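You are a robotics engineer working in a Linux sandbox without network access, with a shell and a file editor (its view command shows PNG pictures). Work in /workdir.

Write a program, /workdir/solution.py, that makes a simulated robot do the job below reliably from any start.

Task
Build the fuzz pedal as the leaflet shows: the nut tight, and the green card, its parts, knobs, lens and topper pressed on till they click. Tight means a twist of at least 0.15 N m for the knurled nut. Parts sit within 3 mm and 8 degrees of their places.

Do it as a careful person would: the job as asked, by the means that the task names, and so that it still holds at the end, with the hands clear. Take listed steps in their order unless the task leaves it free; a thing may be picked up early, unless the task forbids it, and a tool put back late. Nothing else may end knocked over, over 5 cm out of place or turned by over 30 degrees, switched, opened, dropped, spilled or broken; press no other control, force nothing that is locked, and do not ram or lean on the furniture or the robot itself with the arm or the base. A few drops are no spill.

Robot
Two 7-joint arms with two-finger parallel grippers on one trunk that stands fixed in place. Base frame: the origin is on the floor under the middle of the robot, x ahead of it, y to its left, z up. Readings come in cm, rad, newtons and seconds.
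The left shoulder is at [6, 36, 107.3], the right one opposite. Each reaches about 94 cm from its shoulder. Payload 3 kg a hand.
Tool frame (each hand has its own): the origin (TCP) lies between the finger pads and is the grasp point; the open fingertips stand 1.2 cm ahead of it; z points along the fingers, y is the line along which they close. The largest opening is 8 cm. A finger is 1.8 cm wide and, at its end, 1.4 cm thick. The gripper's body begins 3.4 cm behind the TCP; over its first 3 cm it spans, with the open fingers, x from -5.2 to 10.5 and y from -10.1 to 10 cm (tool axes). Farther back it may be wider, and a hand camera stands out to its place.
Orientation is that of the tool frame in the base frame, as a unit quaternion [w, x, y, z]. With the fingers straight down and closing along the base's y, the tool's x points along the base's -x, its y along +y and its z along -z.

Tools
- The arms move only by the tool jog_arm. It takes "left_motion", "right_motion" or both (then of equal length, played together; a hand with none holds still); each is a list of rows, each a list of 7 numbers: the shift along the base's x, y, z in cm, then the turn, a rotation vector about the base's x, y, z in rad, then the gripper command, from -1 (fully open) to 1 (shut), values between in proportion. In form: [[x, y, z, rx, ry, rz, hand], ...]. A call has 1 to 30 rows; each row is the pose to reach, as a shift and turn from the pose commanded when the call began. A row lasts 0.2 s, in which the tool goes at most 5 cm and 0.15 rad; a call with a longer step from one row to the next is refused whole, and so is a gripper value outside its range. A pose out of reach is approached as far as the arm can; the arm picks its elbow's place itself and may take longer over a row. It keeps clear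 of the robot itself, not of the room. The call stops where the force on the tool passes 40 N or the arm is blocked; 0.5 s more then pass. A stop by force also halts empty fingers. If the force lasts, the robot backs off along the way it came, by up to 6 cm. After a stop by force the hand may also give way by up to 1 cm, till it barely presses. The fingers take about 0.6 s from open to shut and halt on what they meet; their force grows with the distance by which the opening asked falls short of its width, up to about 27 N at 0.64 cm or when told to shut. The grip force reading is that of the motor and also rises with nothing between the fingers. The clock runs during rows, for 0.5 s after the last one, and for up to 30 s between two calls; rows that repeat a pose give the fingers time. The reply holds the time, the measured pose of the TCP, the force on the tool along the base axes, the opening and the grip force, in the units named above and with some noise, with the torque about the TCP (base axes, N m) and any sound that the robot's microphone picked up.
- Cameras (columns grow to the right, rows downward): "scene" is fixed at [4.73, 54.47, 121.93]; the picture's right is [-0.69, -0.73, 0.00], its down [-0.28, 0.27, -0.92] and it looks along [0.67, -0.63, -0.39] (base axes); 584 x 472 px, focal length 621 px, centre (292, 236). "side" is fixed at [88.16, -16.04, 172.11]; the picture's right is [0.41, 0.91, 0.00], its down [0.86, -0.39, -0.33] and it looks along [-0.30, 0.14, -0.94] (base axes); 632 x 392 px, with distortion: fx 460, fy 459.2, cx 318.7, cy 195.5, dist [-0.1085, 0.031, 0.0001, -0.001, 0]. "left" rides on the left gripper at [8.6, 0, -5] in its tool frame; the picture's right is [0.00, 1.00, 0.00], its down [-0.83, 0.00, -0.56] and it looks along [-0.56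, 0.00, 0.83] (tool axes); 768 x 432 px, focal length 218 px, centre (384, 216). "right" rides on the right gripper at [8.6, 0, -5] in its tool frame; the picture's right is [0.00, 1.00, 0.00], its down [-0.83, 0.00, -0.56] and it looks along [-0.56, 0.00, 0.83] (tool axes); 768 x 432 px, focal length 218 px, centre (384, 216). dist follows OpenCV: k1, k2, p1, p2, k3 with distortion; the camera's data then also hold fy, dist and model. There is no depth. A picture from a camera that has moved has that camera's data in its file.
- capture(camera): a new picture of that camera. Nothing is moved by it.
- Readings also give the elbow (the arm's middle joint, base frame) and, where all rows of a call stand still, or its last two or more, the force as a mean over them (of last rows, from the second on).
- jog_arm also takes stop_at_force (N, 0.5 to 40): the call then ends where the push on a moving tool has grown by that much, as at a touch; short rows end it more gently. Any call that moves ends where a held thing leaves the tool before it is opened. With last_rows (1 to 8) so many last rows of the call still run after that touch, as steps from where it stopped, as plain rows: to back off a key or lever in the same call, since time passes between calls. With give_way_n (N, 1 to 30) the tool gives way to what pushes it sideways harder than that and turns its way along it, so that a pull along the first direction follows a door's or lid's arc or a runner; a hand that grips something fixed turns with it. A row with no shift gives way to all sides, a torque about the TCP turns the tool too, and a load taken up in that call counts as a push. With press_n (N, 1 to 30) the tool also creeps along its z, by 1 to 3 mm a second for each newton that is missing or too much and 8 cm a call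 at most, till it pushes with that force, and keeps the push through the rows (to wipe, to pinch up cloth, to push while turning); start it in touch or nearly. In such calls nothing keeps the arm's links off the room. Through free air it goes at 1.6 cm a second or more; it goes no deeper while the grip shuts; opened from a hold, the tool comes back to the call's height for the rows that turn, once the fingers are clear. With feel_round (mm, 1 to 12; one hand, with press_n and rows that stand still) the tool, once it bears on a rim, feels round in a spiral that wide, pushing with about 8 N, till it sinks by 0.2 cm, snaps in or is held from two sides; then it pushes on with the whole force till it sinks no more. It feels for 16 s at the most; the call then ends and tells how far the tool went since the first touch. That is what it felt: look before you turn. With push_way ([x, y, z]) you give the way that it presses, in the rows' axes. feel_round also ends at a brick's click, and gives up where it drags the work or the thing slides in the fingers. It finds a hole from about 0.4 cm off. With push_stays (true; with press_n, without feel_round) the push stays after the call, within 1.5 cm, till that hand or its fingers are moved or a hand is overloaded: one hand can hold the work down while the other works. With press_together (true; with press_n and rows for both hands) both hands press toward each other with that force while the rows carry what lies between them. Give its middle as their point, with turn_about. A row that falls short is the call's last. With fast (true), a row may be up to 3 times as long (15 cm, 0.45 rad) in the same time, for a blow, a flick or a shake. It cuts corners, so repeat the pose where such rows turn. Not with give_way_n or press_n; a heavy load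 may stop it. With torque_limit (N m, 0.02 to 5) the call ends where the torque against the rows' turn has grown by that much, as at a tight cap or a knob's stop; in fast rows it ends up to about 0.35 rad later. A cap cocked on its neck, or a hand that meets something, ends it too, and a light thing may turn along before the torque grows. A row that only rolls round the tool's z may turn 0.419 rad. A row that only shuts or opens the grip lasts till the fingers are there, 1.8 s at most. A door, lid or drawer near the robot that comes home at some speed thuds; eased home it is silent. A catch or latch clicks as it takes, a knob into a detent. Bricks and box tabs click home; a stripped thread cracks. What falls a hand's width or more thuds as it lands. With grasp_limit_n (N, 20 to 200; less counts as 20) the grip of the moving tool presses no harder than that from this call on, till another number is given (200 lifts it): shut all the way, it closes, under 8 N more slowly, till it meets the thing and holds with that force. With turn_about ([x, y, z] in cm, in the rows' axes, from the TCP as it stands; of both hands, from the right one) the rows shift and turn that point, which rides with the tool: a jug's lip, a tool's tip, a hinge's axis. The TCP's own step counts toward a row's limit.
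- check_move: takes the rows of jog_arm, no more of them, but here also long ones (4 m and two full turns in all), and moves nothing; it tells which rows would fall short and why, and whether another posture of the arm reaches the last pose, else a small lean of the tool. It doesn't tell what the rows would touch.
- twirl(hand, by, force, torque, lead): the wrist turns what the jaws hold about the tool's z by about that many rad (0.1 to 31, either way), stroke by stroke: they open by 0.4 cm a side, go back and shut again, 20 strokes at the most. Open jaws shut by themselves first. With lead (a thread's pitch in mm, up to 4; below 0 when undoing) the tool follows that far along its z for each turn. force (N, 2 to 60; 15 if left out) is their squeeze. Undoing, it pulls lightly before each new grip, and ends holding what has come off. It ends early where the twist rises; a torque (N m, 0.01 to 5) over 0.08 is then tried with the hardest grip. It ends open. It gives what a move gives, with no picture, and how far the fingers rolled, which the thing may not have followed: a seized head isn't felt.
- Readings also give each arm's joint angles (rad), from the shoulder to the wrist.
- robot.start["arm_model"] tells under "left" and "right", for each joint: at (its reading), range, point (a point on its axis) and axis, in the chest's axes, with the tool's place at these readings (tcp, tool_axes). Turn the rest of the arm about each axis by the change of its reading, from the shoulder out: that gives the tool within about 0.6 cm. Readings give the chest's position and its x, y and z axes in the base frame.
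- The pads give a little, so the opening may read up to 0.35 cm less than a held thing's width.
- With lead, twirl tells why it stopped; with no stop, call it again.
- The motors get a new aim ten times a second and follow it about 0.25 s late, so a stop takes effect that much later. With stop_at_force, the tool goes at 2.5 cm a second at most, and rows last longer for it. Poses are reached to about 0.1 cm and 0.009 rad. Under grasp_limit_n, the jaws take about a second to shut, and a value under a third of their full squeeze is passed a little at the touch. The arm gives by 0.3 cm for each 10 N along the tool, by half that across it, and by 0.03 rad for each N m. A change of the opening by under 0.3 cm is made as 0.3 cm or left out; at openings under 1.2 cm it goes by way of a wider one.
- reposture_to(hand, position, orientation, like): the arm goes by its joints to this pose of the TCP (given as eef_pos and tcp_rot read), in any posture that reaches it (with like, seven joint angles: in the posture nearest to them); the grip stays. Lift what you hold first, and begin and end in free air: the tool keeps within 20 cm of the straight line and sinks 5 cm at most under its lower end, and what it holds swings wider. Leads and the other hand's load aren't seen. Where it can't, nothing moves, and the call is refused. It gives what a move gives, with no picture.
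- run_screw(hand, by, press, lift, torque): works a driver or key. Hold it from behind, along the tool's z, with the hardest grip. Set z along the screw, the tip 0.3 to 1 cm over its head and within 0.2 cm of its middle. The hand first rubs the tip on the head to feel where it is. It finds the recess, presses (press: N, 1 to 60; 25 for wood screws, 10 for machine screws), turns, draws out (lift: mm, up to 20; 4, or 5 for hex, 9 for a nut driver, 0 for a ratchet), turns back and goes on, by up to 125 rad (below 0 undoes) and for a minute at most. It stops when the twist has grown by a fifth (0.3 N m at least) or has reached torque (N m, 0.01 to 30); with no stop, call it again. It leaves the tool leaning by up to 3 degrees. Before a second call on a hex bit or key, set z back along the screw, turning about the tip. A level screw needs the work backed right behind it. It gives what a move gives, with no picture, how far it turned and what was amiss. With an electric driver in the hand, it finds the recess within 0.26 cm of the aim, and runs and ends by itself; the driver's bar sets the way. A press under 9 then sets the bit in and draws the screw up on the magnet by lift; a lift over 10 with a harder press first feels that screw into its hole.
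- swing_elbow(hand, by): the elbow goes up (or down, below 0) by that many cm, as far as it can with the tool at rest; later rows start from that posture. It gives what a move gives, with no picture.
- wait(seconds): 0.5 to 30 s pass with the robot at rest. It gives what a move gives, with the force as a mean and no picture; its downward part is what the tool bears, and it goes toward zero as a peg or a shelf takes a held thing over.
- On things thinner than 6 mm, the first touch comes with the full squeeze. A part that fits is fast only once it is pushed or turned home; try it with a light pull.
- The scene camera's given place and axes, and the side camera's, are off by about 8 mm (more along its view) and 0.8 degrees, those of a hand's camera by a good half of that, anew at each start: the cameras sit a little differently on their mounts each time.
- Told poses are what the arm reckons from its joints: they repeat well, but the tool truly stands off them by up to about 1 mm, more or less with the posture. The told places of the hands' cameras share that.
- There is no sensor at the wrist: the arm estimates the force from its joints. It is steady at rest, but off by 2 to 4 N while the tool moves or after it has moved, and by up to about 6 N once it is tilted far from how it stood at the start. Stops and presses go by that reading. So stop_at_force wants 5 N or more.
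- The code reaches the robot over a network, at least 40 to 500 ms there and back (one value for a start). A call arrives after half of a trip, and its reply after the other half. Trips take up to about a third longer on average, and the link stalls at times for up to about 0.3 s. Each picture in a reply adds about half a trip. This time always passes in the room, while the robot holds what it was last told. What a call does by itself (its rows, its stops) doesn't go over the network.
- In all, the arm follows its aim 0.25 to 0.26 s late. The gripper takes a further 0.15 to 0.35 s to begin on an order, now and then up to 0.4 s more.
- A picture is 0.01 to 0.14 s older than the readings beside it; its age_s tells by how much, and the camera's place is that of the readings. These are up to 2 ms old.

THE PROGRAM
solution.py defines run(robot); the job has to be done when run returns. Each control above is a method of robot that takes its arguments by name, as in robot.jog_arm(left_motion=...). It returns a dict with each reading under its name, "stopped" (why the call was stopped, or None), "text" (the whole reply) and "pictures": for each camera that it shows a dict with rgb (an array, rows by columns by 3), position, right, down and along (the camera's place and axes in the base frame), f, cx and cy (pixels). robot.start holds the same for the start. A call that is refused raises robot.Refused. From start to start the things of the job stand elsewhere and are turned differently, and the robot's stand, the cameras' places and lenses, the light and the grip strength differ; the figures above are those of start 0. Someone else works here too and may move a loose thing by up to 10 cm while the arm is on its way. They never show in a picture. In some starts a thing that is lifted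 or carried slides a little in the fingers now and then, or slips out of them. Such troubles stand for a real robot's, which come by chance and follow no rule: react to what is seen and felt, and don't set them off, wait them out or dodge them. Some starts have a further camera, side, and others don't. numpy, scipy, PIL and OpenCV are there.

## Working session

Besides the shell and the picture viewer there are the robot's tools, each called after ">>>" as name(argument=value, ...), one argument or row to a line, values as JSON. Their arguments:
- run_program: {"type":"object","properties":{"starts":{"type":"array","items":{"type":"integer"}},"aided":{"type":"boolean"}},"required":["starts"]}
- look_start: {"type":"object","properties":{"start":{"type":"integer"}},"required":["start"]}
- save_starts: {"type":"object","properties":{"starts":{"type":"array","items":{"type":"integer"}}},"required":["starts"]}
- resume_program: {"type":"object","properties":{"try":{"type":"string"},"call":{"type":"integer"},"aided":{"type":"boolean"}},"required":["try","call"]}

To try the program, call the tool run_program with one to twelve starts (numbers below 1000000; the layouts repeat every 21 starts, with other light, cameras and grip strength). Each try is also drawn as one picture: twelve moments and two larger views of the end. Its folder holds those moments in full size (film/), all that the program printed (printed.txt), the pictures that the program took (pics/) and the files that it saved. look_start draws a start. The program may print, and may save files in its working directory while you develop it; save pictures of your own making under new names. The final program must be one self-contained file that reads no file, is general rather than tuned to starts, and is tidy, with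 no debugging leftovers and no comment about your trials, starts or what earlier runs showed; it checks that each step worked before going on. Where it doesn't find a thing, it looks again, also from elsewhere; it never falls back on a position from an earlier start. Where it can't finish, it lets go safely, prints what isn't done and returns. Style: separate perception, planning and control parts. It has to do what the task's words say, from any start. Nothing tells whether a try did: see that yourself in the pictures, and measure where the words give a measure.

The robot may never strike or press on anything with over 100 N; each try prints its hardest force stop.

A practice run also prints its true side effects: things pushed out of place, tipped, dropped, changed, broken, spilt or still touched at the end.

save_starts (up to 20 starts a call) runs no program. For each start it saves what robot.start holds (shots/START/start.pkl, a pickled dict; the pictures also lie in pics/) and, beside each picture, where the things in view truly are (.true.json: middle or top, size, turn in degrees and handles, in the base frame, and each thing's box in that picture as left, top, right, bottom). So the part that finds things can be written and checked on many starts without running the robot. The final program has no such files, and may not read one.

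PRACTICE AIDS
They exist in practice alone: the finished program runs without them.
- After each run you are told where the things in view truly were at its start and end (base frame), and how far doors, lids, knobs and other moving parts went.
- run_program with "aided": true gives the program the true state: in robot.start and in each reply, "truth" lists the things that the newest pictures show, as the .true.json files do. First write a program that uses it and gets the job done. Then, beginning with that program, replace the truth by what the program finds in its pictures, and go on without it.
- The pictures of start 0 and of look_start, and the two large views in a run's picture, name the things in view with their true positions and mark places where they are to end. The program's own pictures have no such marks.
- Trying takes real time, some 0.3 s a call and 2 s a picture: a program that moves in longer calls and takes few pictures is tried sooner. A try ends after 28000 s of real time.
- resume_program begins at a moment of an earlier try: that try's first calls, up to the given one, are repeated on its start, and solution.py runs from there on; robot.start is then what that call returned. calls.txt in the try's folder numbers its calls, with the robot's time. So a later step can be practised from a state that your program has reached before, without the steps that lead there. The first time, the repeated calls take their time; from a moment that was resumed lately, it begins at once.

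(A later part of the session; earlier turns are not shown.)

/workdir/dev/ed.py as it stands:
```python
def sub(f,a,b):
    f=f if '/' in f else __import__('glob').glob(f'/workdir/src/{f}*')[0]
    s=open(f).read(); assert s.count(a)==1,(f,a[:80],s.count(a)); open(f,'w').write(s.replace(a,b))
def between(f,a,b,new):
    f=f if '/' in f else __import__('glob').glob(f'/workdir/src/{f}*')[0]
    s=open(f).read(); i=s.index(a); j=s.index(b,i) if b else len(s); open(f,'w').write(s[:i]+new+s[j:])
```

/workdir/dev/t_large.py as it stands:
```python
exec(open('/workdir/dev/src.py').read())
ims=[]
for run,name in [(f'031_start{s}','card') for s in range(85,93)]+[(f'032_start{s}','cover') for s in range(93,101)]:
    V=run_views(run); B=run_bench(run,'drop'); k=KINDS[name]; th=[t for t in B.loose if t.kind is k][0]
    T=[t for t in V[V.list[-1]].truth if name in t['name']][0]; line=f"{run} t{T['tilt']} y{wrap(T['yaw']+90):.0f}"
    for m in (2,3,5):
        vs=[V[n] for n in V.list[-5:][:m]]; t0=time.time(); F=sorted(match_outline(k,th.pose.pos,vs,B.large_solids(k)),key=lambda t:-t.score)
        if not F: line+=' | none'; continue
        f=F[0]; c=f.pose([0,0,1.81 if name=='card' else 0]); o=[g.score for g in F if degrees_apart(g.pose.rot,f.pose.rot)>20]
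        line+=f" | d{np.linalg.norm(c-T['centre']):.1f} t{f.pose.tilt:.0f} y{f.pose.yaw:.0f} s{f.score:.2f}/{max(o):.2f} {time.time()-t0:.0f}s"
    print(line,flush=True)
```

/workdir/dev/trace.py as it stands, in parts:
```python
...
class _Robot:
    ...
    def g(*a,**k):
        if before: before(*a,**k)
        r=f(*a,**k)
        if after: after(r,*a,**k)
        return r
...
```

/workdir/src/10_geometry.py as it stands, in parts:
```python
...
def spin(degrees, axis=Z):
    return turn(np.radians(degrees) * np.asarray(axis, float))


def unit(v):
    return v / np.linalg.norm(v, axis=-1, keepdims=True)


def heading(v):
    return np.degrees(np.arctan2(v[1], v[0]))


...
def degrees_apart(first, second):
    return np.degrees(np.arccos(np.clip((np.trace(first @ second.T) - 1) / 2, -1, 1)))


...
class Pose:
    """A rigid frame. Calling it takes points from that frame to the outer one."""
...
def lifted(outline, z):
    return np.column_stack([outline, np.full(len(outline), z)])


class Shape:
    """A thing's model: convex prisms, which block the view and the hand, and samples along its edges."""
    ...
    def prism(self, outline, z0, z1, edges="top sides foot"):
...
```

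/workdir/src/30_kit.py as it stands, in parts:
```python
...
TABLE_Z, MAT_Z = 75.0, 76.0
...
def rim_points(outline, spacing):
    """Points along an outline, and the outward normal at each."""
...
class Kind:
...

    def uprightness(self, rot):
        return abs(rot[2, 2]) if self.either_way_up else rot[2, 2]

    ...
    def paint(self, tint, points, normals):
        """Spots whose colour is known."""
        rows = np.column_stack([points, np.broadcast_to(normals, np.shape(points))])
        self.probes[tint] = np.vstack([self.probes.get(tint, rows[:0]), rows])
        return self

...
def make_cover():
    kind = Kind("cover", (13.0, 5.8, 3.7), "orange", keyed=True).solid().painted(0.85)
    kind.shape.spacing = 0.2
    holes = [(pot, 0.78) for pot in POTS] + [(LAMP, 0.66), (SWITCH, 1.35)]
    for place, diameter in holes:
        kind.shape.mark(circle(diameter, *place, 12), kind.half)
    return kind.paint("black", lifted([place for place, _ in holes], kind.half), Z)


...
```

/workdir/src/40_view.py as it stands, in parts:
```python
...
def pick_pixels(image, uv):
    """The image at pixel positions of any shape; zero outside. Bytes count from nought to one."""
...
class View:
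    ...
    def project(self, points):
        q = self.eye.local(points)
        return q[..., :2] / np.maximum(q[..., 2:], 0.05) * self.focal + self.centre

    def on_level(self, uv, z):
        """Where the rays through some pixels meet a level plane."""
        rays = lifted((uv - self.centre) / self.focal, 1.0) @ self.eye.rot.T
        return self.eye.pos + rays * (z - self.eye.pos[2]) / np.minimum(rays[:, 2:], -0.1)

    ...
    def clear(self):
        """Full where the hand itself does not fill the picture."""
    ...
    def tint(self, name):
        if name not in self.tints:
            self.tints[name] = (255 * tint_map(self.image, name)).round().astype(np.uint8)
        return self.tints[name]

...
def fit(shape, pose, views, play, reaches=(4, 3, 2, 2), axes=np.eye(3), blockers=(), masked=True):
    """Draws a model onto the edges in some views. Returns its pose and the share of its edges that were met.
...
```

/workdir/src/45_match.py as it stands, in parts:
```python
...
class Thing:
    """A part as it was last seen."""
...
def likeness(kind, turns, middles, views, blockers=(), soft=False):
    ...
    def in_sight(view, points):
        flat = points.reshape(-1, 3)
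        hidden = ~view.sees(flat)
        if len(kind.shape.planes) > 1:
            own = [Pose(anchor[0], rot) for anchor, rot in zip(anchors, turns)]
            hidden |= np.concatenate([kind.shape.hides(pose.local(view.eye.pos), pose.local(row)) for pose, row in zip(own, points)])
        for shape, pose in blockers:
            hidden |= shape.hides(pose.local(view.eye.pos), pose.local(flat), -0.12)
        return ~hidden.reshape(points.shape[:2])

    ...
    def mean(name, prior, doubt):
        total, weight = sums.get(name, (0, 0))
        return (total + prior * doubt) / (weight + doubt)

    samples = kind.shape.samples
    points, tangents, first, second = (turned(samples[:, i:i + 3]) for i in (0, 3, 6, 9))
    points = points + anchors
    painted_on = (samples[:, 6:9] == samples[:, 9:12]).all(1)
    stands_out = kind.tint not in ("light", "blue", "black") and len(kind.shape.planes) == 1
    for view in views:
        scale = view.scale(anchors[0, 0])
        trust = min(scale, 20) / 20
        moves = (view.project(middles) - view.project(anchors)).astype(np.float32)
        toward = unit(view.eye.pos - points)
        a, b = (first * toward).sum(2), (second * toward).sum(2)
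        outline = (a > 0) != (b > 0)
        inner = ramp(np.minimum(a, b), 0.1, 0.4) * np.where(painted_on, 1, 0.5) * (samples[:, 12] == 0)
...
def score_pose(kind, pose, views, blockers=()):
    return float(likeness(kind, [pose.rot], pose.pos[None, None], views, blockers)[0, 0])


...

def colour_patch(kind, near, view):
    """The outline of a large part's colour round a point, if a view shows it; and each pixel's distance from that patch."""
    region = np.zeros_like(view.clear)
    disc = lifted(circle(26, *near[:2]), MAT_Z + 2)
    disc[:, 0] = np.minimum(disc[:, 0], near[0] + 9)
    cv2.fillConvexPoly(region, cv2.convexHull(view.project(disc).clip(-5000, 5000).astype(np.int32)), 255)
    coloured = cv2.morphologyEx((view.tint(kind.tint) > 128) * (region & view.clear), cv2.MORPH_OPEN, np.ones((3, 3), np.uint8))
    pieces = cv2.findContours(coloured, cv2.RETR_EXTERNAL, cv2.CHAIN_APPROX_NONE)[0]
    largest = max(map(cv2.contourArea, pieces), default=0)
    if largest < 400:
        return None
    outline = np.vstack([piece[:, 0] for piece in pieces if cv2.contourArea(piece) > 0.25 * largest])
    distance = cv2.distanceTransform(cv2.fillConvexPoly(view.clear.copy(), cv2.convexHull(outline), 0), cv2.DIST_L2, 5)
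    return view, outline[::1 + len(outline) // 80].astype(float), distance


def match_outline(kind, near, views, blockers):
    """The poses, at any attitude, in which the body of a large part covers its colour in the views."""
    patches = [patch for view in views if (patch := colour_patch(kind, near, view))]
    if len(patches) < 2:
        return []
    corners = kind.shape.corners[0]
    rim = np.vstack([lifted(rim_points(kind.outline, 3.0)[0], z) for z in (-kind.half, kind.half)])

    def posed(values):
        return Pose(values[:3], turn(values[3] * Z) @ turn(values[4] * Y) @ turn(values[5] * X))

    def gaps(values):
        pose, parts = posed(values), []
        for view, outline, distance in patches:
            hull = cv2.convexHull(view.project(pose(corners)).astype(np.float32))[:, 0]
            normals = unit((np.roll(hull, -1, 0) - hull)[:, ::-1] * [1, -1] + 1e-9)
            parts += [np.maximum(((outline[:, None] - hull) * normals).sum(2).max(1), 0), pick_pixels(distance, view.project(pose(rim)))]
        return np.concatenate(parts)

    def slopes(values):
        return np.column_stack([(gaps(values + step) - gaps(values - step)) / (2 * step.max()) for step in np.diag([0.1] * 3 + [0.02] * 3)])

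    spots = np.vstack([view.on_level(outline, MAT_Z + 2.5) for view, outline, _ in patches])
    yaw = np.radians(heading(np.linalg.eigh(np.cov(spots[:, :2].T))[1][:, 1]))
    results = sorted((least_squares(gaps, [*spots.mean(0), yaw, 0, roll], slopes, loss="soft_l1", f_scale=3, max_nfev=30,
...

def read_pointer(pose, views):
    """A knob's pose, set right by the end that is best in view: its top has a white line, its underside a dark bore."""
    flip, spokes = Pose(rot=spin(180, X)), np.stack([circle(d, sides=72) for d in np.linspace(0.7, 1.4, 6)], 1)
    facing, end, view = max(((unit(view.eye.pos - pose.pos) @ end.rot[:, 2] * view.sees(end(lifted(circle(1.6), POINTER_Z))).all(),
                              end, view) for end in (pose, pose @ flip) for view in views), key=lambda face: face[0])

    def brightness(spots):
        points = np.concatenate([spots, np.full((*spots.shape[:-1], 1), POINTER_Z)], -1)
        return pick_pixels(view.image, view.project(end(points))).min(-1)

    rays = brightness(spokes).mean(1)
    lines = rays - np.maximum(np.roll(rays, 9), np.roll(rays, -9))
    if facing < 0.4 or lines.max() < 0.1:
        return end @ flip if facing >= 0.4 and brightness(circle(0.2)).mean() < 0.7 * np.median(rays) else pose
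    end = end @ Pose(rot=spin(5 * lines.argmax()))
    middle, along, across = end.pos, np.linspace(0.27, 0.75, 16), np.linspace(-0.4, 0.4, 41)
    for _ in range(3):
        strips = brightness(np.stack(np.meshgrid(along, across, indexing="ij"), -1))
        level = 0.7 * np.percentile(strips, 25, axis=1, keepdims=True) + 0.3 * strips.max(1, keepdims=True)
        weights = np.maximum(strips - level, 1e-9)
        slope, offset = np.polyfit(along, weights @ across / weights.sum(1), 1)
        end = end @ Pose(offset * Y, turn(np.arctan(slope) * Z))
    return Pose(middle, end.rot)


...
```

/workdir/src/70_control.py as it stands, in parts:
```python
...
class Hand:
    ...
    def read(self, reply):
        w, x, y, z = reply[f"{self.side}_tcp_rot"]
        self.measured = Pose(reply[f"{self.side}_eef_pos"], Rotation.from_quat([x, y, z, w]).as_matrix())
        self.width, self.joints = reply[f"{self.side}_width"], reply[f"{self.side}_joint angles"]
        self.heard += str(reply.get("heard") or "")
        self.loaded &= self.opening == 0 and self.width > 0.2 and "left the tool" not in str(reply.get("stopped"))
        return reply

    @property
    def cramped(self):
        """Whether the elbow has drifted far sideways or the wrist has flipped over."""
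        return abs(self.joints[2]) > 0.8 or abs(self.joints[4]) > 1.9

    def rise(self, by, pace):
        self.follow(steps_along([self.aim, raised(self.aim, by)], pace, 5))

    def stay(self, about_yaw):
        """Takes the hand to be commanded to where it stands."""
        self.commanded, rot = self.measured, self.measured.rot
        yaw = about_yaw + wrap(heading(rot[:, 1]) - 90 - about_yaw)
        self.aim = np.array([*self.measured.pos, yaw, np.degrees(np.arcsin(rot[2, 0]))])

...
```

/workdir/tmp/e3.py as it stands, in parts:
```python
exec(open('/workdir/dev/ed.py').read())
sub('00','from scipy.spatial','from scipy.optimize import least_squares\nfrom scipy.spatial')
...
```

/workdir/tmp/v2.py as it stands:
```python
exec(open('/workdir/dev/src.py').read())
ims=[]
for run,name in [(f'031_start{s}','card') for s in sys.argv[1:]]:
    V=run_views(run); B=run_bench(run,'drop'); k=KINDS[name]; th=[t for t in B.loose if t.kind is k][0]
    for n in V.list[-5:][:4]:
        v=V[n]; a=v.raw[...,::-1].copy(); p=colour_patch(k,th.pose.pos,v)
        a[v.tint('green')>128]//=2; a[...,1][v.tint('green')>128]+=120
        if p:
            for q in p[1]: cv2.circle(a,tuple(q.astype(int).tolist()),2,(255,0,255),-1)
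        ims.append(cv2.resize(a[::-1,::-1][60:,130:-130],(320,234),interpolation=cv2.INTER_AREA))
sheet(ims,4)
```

View /workdir/tmp/a.png

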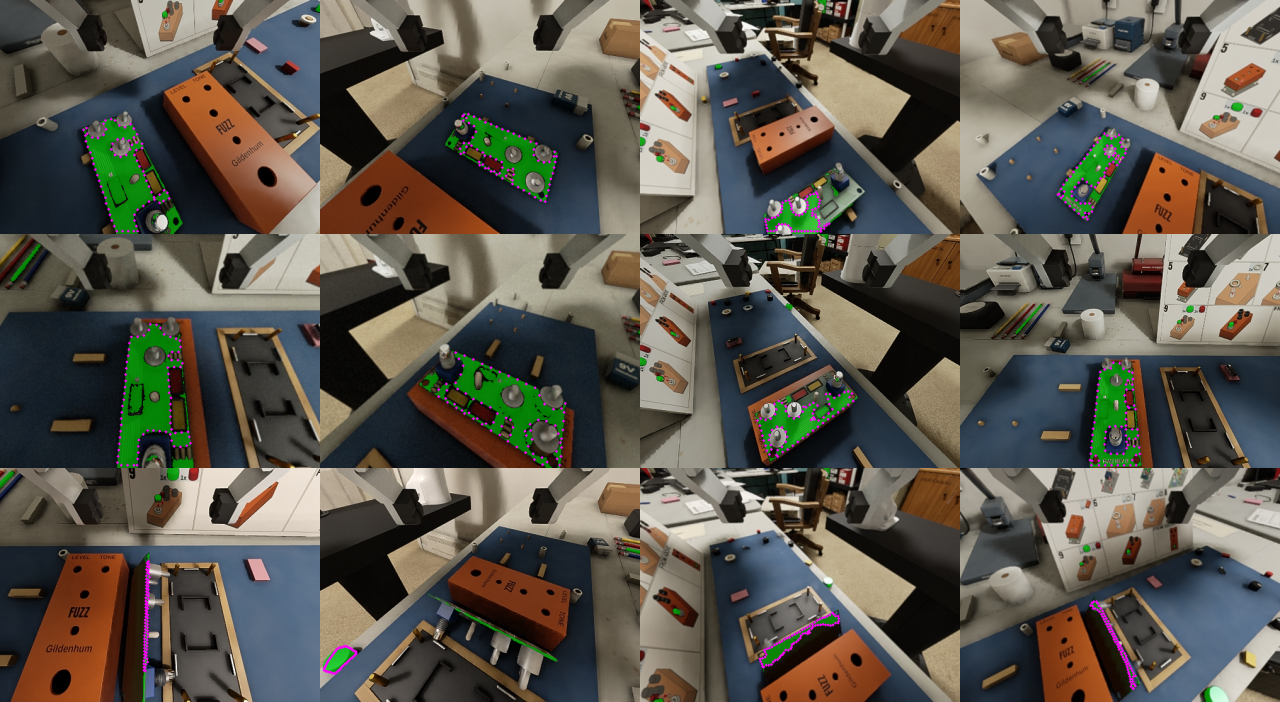

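```bash
cd /workdir; cat > tmp/e4.py <<'EOF'
exec(open('/workdir/dev/ed.py').read())
between('45','def colour_patch(','def read_pointer(','''def colour_patch(kind, near, view):
    """Pixels on the border of a large part's colour round a point, and each pixel's distance from that patch."""
    coloured = cv2.morphologyEx(view.tint(kind.tint) & view.clear & 128, cv2.MORPH_CLOSE, np.ones((5, 5), np.uint8))
    pieces = [piece[:, 0] for piece in cv2.findContours(coloured, cv2.RETR_EXTERNAL, cv2.CHAIN_APPROX_NONE)[0]]
    spots = [view.on_level(piece, MAT_Z + 2)[:, :2] - near[:2] for piece in pieces]
    pieces = [piece for piece, spot in zip(pieces, spots) if np.ptp(spot, axis=0).max() > 4 and (np.abs(spot.mean(0)) < [8, 13]).all()]
    if not pieces:
        return None
    border = max(pieces, key=len)
    distance = cv2.distanceTransform(cv2.fillConvexPoly(view.clear.copy(), cv2.convexHull(border), 0), cv2.DIST_L2, 5)
    return view, border[::1 + len(border) // 80].astype(float), distance


def cover_patches(kind, patches, start):
    """Moves a large part till its body covers the patches and little else. A start holds x, y, z, yaw, pitch and roll."""
    rim = np.vstack([lifted(rim_points(kind.outline, 3.0)[0], z) for z in (-kind.half, kind.half)])

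    def posed(values):
        return Pose(values[:3], Rotation.from_euler("ZYX", values[3:], degrees=True).as_matrix())

    def gaps(values):
        pose, parts = posed(values), [(values - start)[4:] * [0.5, 1.5]]
        for view, border, distance in patches:
            hull = cv2.convexHull(view.project(pose(kind.shape.corners[0])).astype(np.float32))[:, 0]
            normals = unit((np.roll(hull, -1, 0) - hull)[:, ::-1] * [1, -1] + 1e-9)
            parts += [np.maximum(((border[:, None] - hull) * normals).sum(2).max(1), 0),
                      0.3 * pick_pixels(distance, view.project(pose(rim)))]
        return np.concatenate(parts)

    def slopes(values):
        return np.column_stack([(gaps(values + step) - gaps(values - step)) / (2 * step.max()) for step in np.diag(steps)])

    steps = [0.1, 0.1, 0.1, 1, 1, 1]
    return posed(least_squares(gaps, start, slopes, loss="soft_l1", f_scale=2, x_scale=steps, max_nfev=25).x)


def match_tumbled(kind, near, views, blockers):
    """Poses at any attitude in which a large part may lie round a point."""
    patches = [patch for view in views if (patch := colour_patch(kind, near, view))]
    if len(patches) < 2:
        return []
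    spots = [view.on_level(border, MAT_Z + 2.5) for view, border, _ in patches]
    spread = sum(np.cov(spot[:, :2].T) for spot in spots)
    middle, yaw = np.median([spot.mean(0) for spot in spots], axis=0), heading(np.linalg.eigh(spread)[1][:, 1])
    body, play = Shape(0.4).prism(kind.outline, -kind.half, kind.half), (0.7, 0.7, 0.7, 8, 8, 8)
    starts = [fit(body, cover_patches(kind, patches, np.array([*middle, yaw, 0, roll])), views, play, (12, 9, 6, 4, 3, 2), blockers=blockers)
              for roll in range(0, 180, 15)]
    poses = [fit(kind.shape, start @ Pose(rot=flip), views, play, (5, 3, 2, 2), blockers=blockers)[0]
             for start, _ in sorted(starts, key=lambda result: -result[1])[:4] for flip in (np.eye(3), spin(180, X), spin(180, Y), spin(180))]
    return [Thing(kind, pose, score_pose(kind, pose, views, blockers) - 0.04) for pose in poses]


''')
sub('30','''    return kind.paint("black", lifted([place for place, _ in holes], kind.half), Z)''','''    spots = [place for place, _ in holes]
    return kind.paint("black", lifted(spots, kind.half), Z).paint("black", lifted(spots, kind.half - 0.1), -Z)''')
s=open('dev/t_large.py').read().replace('match_outline','match_tumbled'); open('dev/t_large.py','w').write(s)
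EOF
python3 tmp/e4.py; python3 dev/t_large.py
```

```text
031_start85 t20 y0 | d0.1 t20 y-0 s0.71/0.13 1s | d0.1 t20 y0 s0.58/0.06 1s | d0.1 t19 y0 s0.50/0.07 2s
031_start86 t117 y-172 | d2.1 t166 y-1 s0.15/0.01 1s | d0.1 t118 y3 s0.33/0.24 1s | d0.1 t118 y3 s0.39/0.29 2s
031_start87 t0 y1 | d0.2 t1 y1 s0.44/0.15 1s | d0.3 t2 y1 s0.43/0.11 1s | d0.2 t0 y1 s0.58/0.18 2s
031_start88 t0 y2 | d0.1 t0 y2 s0.56/0.14 1s | d0.1 t0 y2 s0.64/0.17 1s | d0.1 t0 y2 s0.70/0.24 2s
031_start89 t0 y1 | d0.0 t0 y1 s0.70/0.27 1s | d0.1 t0 y1 s0.72/0.25 1s | d0.1 t0 y2 s0.72/0.27 2s
031_start90 t0 y1 | d0.1 t0 y1 s0.59/0.00 1s | d0.1 t0 y1 s0.65/0.14 1s | d0.1 t0 y1 s0.70/0.18 2s
031_start91 t118 y175 | d0.1 t118 y-0 s-0.20/-0.39 1s | d0.1 t117 y-0 s-0.14/-0.24 1s | d1.1 t95 y-0 s-0.21/-0.25 2s
031_start92 t9 y0 | d0.2 t9 y0 s0.25/-0.02 1s | d0.2 t9 y0 s0.33/0.06 1s | d0.1 t8 y-0 s0.33/0.01 2s
032_start93 t3 y-176 | d0.1 t3 y-176 s0.82/0.74 1s | d2.7 t167 y-1 s-0.22/-0.22 1s | d2.4 t144 y3 s-0.02/-0.02 2s
032_start94 t0 y0 | d4.1 t153 y176 s-0.25/-0.25 1s | d3.2 t147 y-5 s-0.21/-0.22 1s | d2.2 t150 y-0 s-0.03/-0.04 2s
032_start95 t3 y0 | d0.1 t3 y-0 s1.22/0.96 1s | d0.1 t3 y-0 s1.22/0.99 1s | d0.1 t3 y-0 s1.16/0.98 1s
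032_start96 t30 y10 | d1.8 t156 y-0 s0.01/-0.02 1s | d2.0 t143 y3 s-0.13/-0.13 1s | d0.1 t149 y-170 s0.74/0.73 2s
032_start97 t49 y-10 | d0.0 t130 y-9 s0.88/0.88 1s | d0.0 t131 y-9 s0.87/0.87 1s | d0.0 t130 y-9 s0.76/0.76 2s
032_start98 t180 y172 | none | d0.2 t177 y-8 s0.55/0.46 1s | d0.2 t177 y-8 s0.55/0.41 2s
032_start99 t43 y-2 | d0.1 t42 y0 s0.70/0.68 1s | d0.1 t42 y0 s0.77/0.72 1s | d0.1 t42 y0 s0.70/0.68 2s
032_start100 t29 y-5 | d0.1 t29 y-0 s0.72/0.67 1s | d0.9 t160 y-8 s-0.11/-0.12 1s | d2.0 t159 y-6 s-0.19/-0.19 2s
```

```bash
cd /workdir; sed -i "s/\[(f'031_start{s}','card') for s in sys.argv\[1:\]\]/[(f'032_start{s}','cover') for s in sys.argv[1:]]/; s/tint('green')/tint('orange')/g" tmp/v2.py; python3 tmp/v2.py 94 96 100
```

```text
(no output)
```

View /workdir/tmp/a.png

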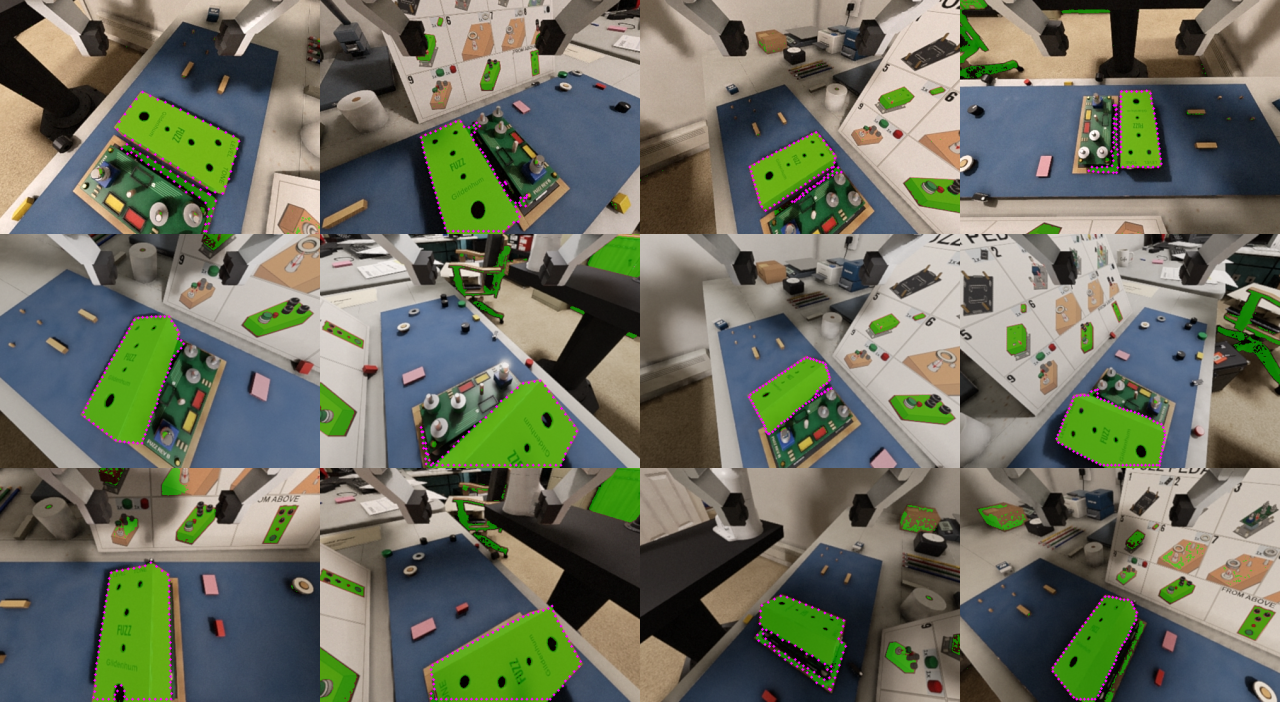

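```bash
cd /workdir; cat > tmp/e5.py <<'EOF'
exec(open('/workdir/dev/ed.py').read())
sub('45','''    coloured = cv2.morphologyEx(view.tint(kind.tint) & view.clear & 128, cv2.MORPH_CLOSE, np.ones((5, 5), np.uint8))
''','''    tidying, size = (cv2.MORPH_OPEN, 9) if kind.plain else (cv2.MORPH_CLOSE, 5)
    coloured = cv2.morphologyEx(view.tint(kind.tint) & view.clear & 128, tidying, np.ones((size, size), np.uint8))
''')
sub('45','0.3 * pick_pixels(distance, view.project(pose(rim)))]','(1.0 if kind.plain else 0.3) * pick_pixels(distance, view.project(pose(rim)))]')
sub('45','        if len(kind.shape.planes) > 1:\n','        if not kind.plain:\n')
sub('45','and len(kind.shape.planes) == 1','and kind.plain')
sub('30','''    def uprightness(''','''    @property
    def plain(self):
        """Whether it is one body with nothing standing on it."""
        return len(self.shape.planes) == 1

    def uprightness(''')
between('45','    poses = [fit(kind.shape, start @','def read_pointer','''    fits = [fit(kind.shape, start @ Pose(rot=flip), views, play, (5, 3, 2, 2), blockers=blockers)
            for start, _ in sorted(starts, key=lambda result: -result[1])[:4] for flip in (np.eye(3), spin(180, X), spin(180, Y), spin(180))]
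    T = [Thing(kind, pose, score_pose(kind, pose, views, blockers) - 0.04 - 0.1 * (pose.tilt > 125)) for pose, met in fits]
    for t, f in zip(T, fits): t.met = f[1]
    return T


''')
s=open('dev/t_large.py').read().replace("o=[g.score for g in F if degrees_apart(g.pose.rot,f.pose.rot)>20]","o=[g for g in F if degrees_apart(g.pose.rot,f.pose.rot)>20]").replace("{max(o):.2f} {time.time()-t0:.0f}s","{o[0].score:.2f} m{f.met:.2f}/{max(g.met for g in o):.2f}"); open('dev/t_large.py','w').write(s)
EOF
python3 tmp/e5.py; python3 dev/t_large.py
```

```text
031_start85 t20 y0 | d0.1 t20 y-0 s0.71/0.03 m0.60/0.49 | d0.1 t20 y0 s0.58/-0.04 m0.61/0.51 | d0.1 t19 y0 s0.50/-0.03 m0.61/0.55
031_start86 t117 y-172 | d2.1 t166 y-1 s0.05/-0.09 m0.41/0.42 | d0.1 t118 y3 s0.33/0.24 m0.43/0.39 | d0.1 t118 y3 s0.39/0.29 m0.48/0.41
031_start87 t0 y1 | d0.2 t1 y1 s0.44/0.05 m0.46/0.48 | d0.3 t2 y1 s0.43/0.01 m0.48/0.51 | d0.2 t0 y1 s0.58/0.08 m0.57/0.58
031_start88 t0 y2 | d0.1 t0 y2 s0.56/0.04 m0.58/0.57 | d0.1 t0 y2 s0.64/0.07 m0.63/0.62 | d0.1 t0 y2 s0.70/0.14 m0.66/0.66
031_start89 t0 y1 | d0.0 t0 y1 s0.70/0.17 m0.66/0.71 | d0.1 t0 y1 s0.72/0.15 m0.67/0.70 | d0.1 t0 y2 s0.72/0.17 m0.66/0.70
031_start90 t0 y1 | d0.1 t0 y1 s0.59/-0.07 m0.60/0.55 | d0.1 t0 y1 s0.65/0.04 m0.62/0.61 | d0.1 t0 y1 s0.70/0.08 m0.66/0.65
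031_start91 t118 y175 | d0.1 t118 y-0 s-0.20/-0.39 m0.65/0.43 | d0.1 t117 y-0 s-0.14/-0.24 m0.61/0.46 | d1.1 t95 y-0 s-0.21/-0.25 m0.30/0.30
031_start92 t9 y0 | d0.2 t9 y0 s0.25/-0.09 m0.58/0.57 | d0.2 t9 y0 s0.33/-0.04 m0.54/0.55 | d0.1 t8 y-0 s0.33/-0.09 m0.51/0.47
032_start93 t3 y-176 | d0.1 t3 y-176 s0.83/0.65 m0.81/0.78 | d0.0 t3 y-176 s0.78/0.49 m0.79/0.75 | d0.0 t3 y-176 s0.78/0.48 m0.74/0.71
032_start94 t0 y0 | d0.1 t0 y-0 s0.86/0.68 m0.85/0.82 | d0.1 t0 y-0 s0.85/0.68 m0.82/0.81 | d0.1 t0 y-0 s0.86/0.68 m0.81/0.79
032_start95 t3 y0 | d0.1 t3 y-0 s1.22/0.86 m0.81/0.76 | d0.1 t3 y-0 s1.22/0.89 m0.84/0.81 | d0.1 t3 y-0 s1.16/0.89 m0.83/0.78
032_start96 t30 y10 | d0.1 t30 y10 s0.70/0.61 m0.69/0.76 | d0.1 t30 y10 s0.68/0.62 m0.70/0.75 | d0.1 t30 y10 s0.71/0.63 m0.71/0.75
032_start97 t49 y-10 | d0.0 t49 y-9 s0.81/0.78 m0.78/0.83 | d0.0 t49 y-9 s0.79/0.77 m0.80/0.86 | d0.0 t49 y-9 s0.73/0.66 m0.72/0.76
032_start98 t180 y172 | none | d0.2 t177 y-8 s0.45/0.36 m0.75/0.75 | d0.2 t177 y-8 s0.45/0.31 m0.73/0.73
032_start99 t43 y-2 | d0.1 t42 y0 s0.70/0.59 m0.74/0.74 | d0.1 t42 y0 s0.77/0.62 m0.70/0.70 | d0.1 t42 y0 s0.70/0.58 m0.66/0.65
032_start100 t29 y-5 | d0.1 t29 y-0 s0.72/0.57 m0.67/0.72 | d0.1 t29 y-0 s0.67/0.49 m0.65/0.63 | d0.0 t29 y-0 s0.65/0.49 m0.65/0.59
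```

```bash
cd /workdir && wc -l src/*.py && ls dev keep
```

```text
    14 src/00_head.py
   158 src/10_geometry.py
    62 src/20_hand.py
   233 src/30_kit.py
    37 src/35_relief.py
   256 src/40_view.py
   251 src/45_match.py
   190 src/50_bench.py
   126 src/60_room.py
   219 src/65_moves.py
   121 src/70_control.py
   358 src/80_job.py
  2025 total
dev:
__pycache__
ba.py
build.py
cases.py
collect.py
collect_last.py
core0.py
dims.py
drop.py
drop_cfg.py
ed.py
fing.py
fing2.py
knobset.py
lib0.py
mock.py
mont.py
mounts.py
probe.py
probe_posture.py
probe_stuck.py
probe_twirl.py
replay_survey.py
src.py
sum.py
t_cases.py
t_large.py
t_match.py
t_mount.py
t_mount2.py
t_plan.py
t_rank.py
t_stock.py
trace.py

keep:
src_030
```

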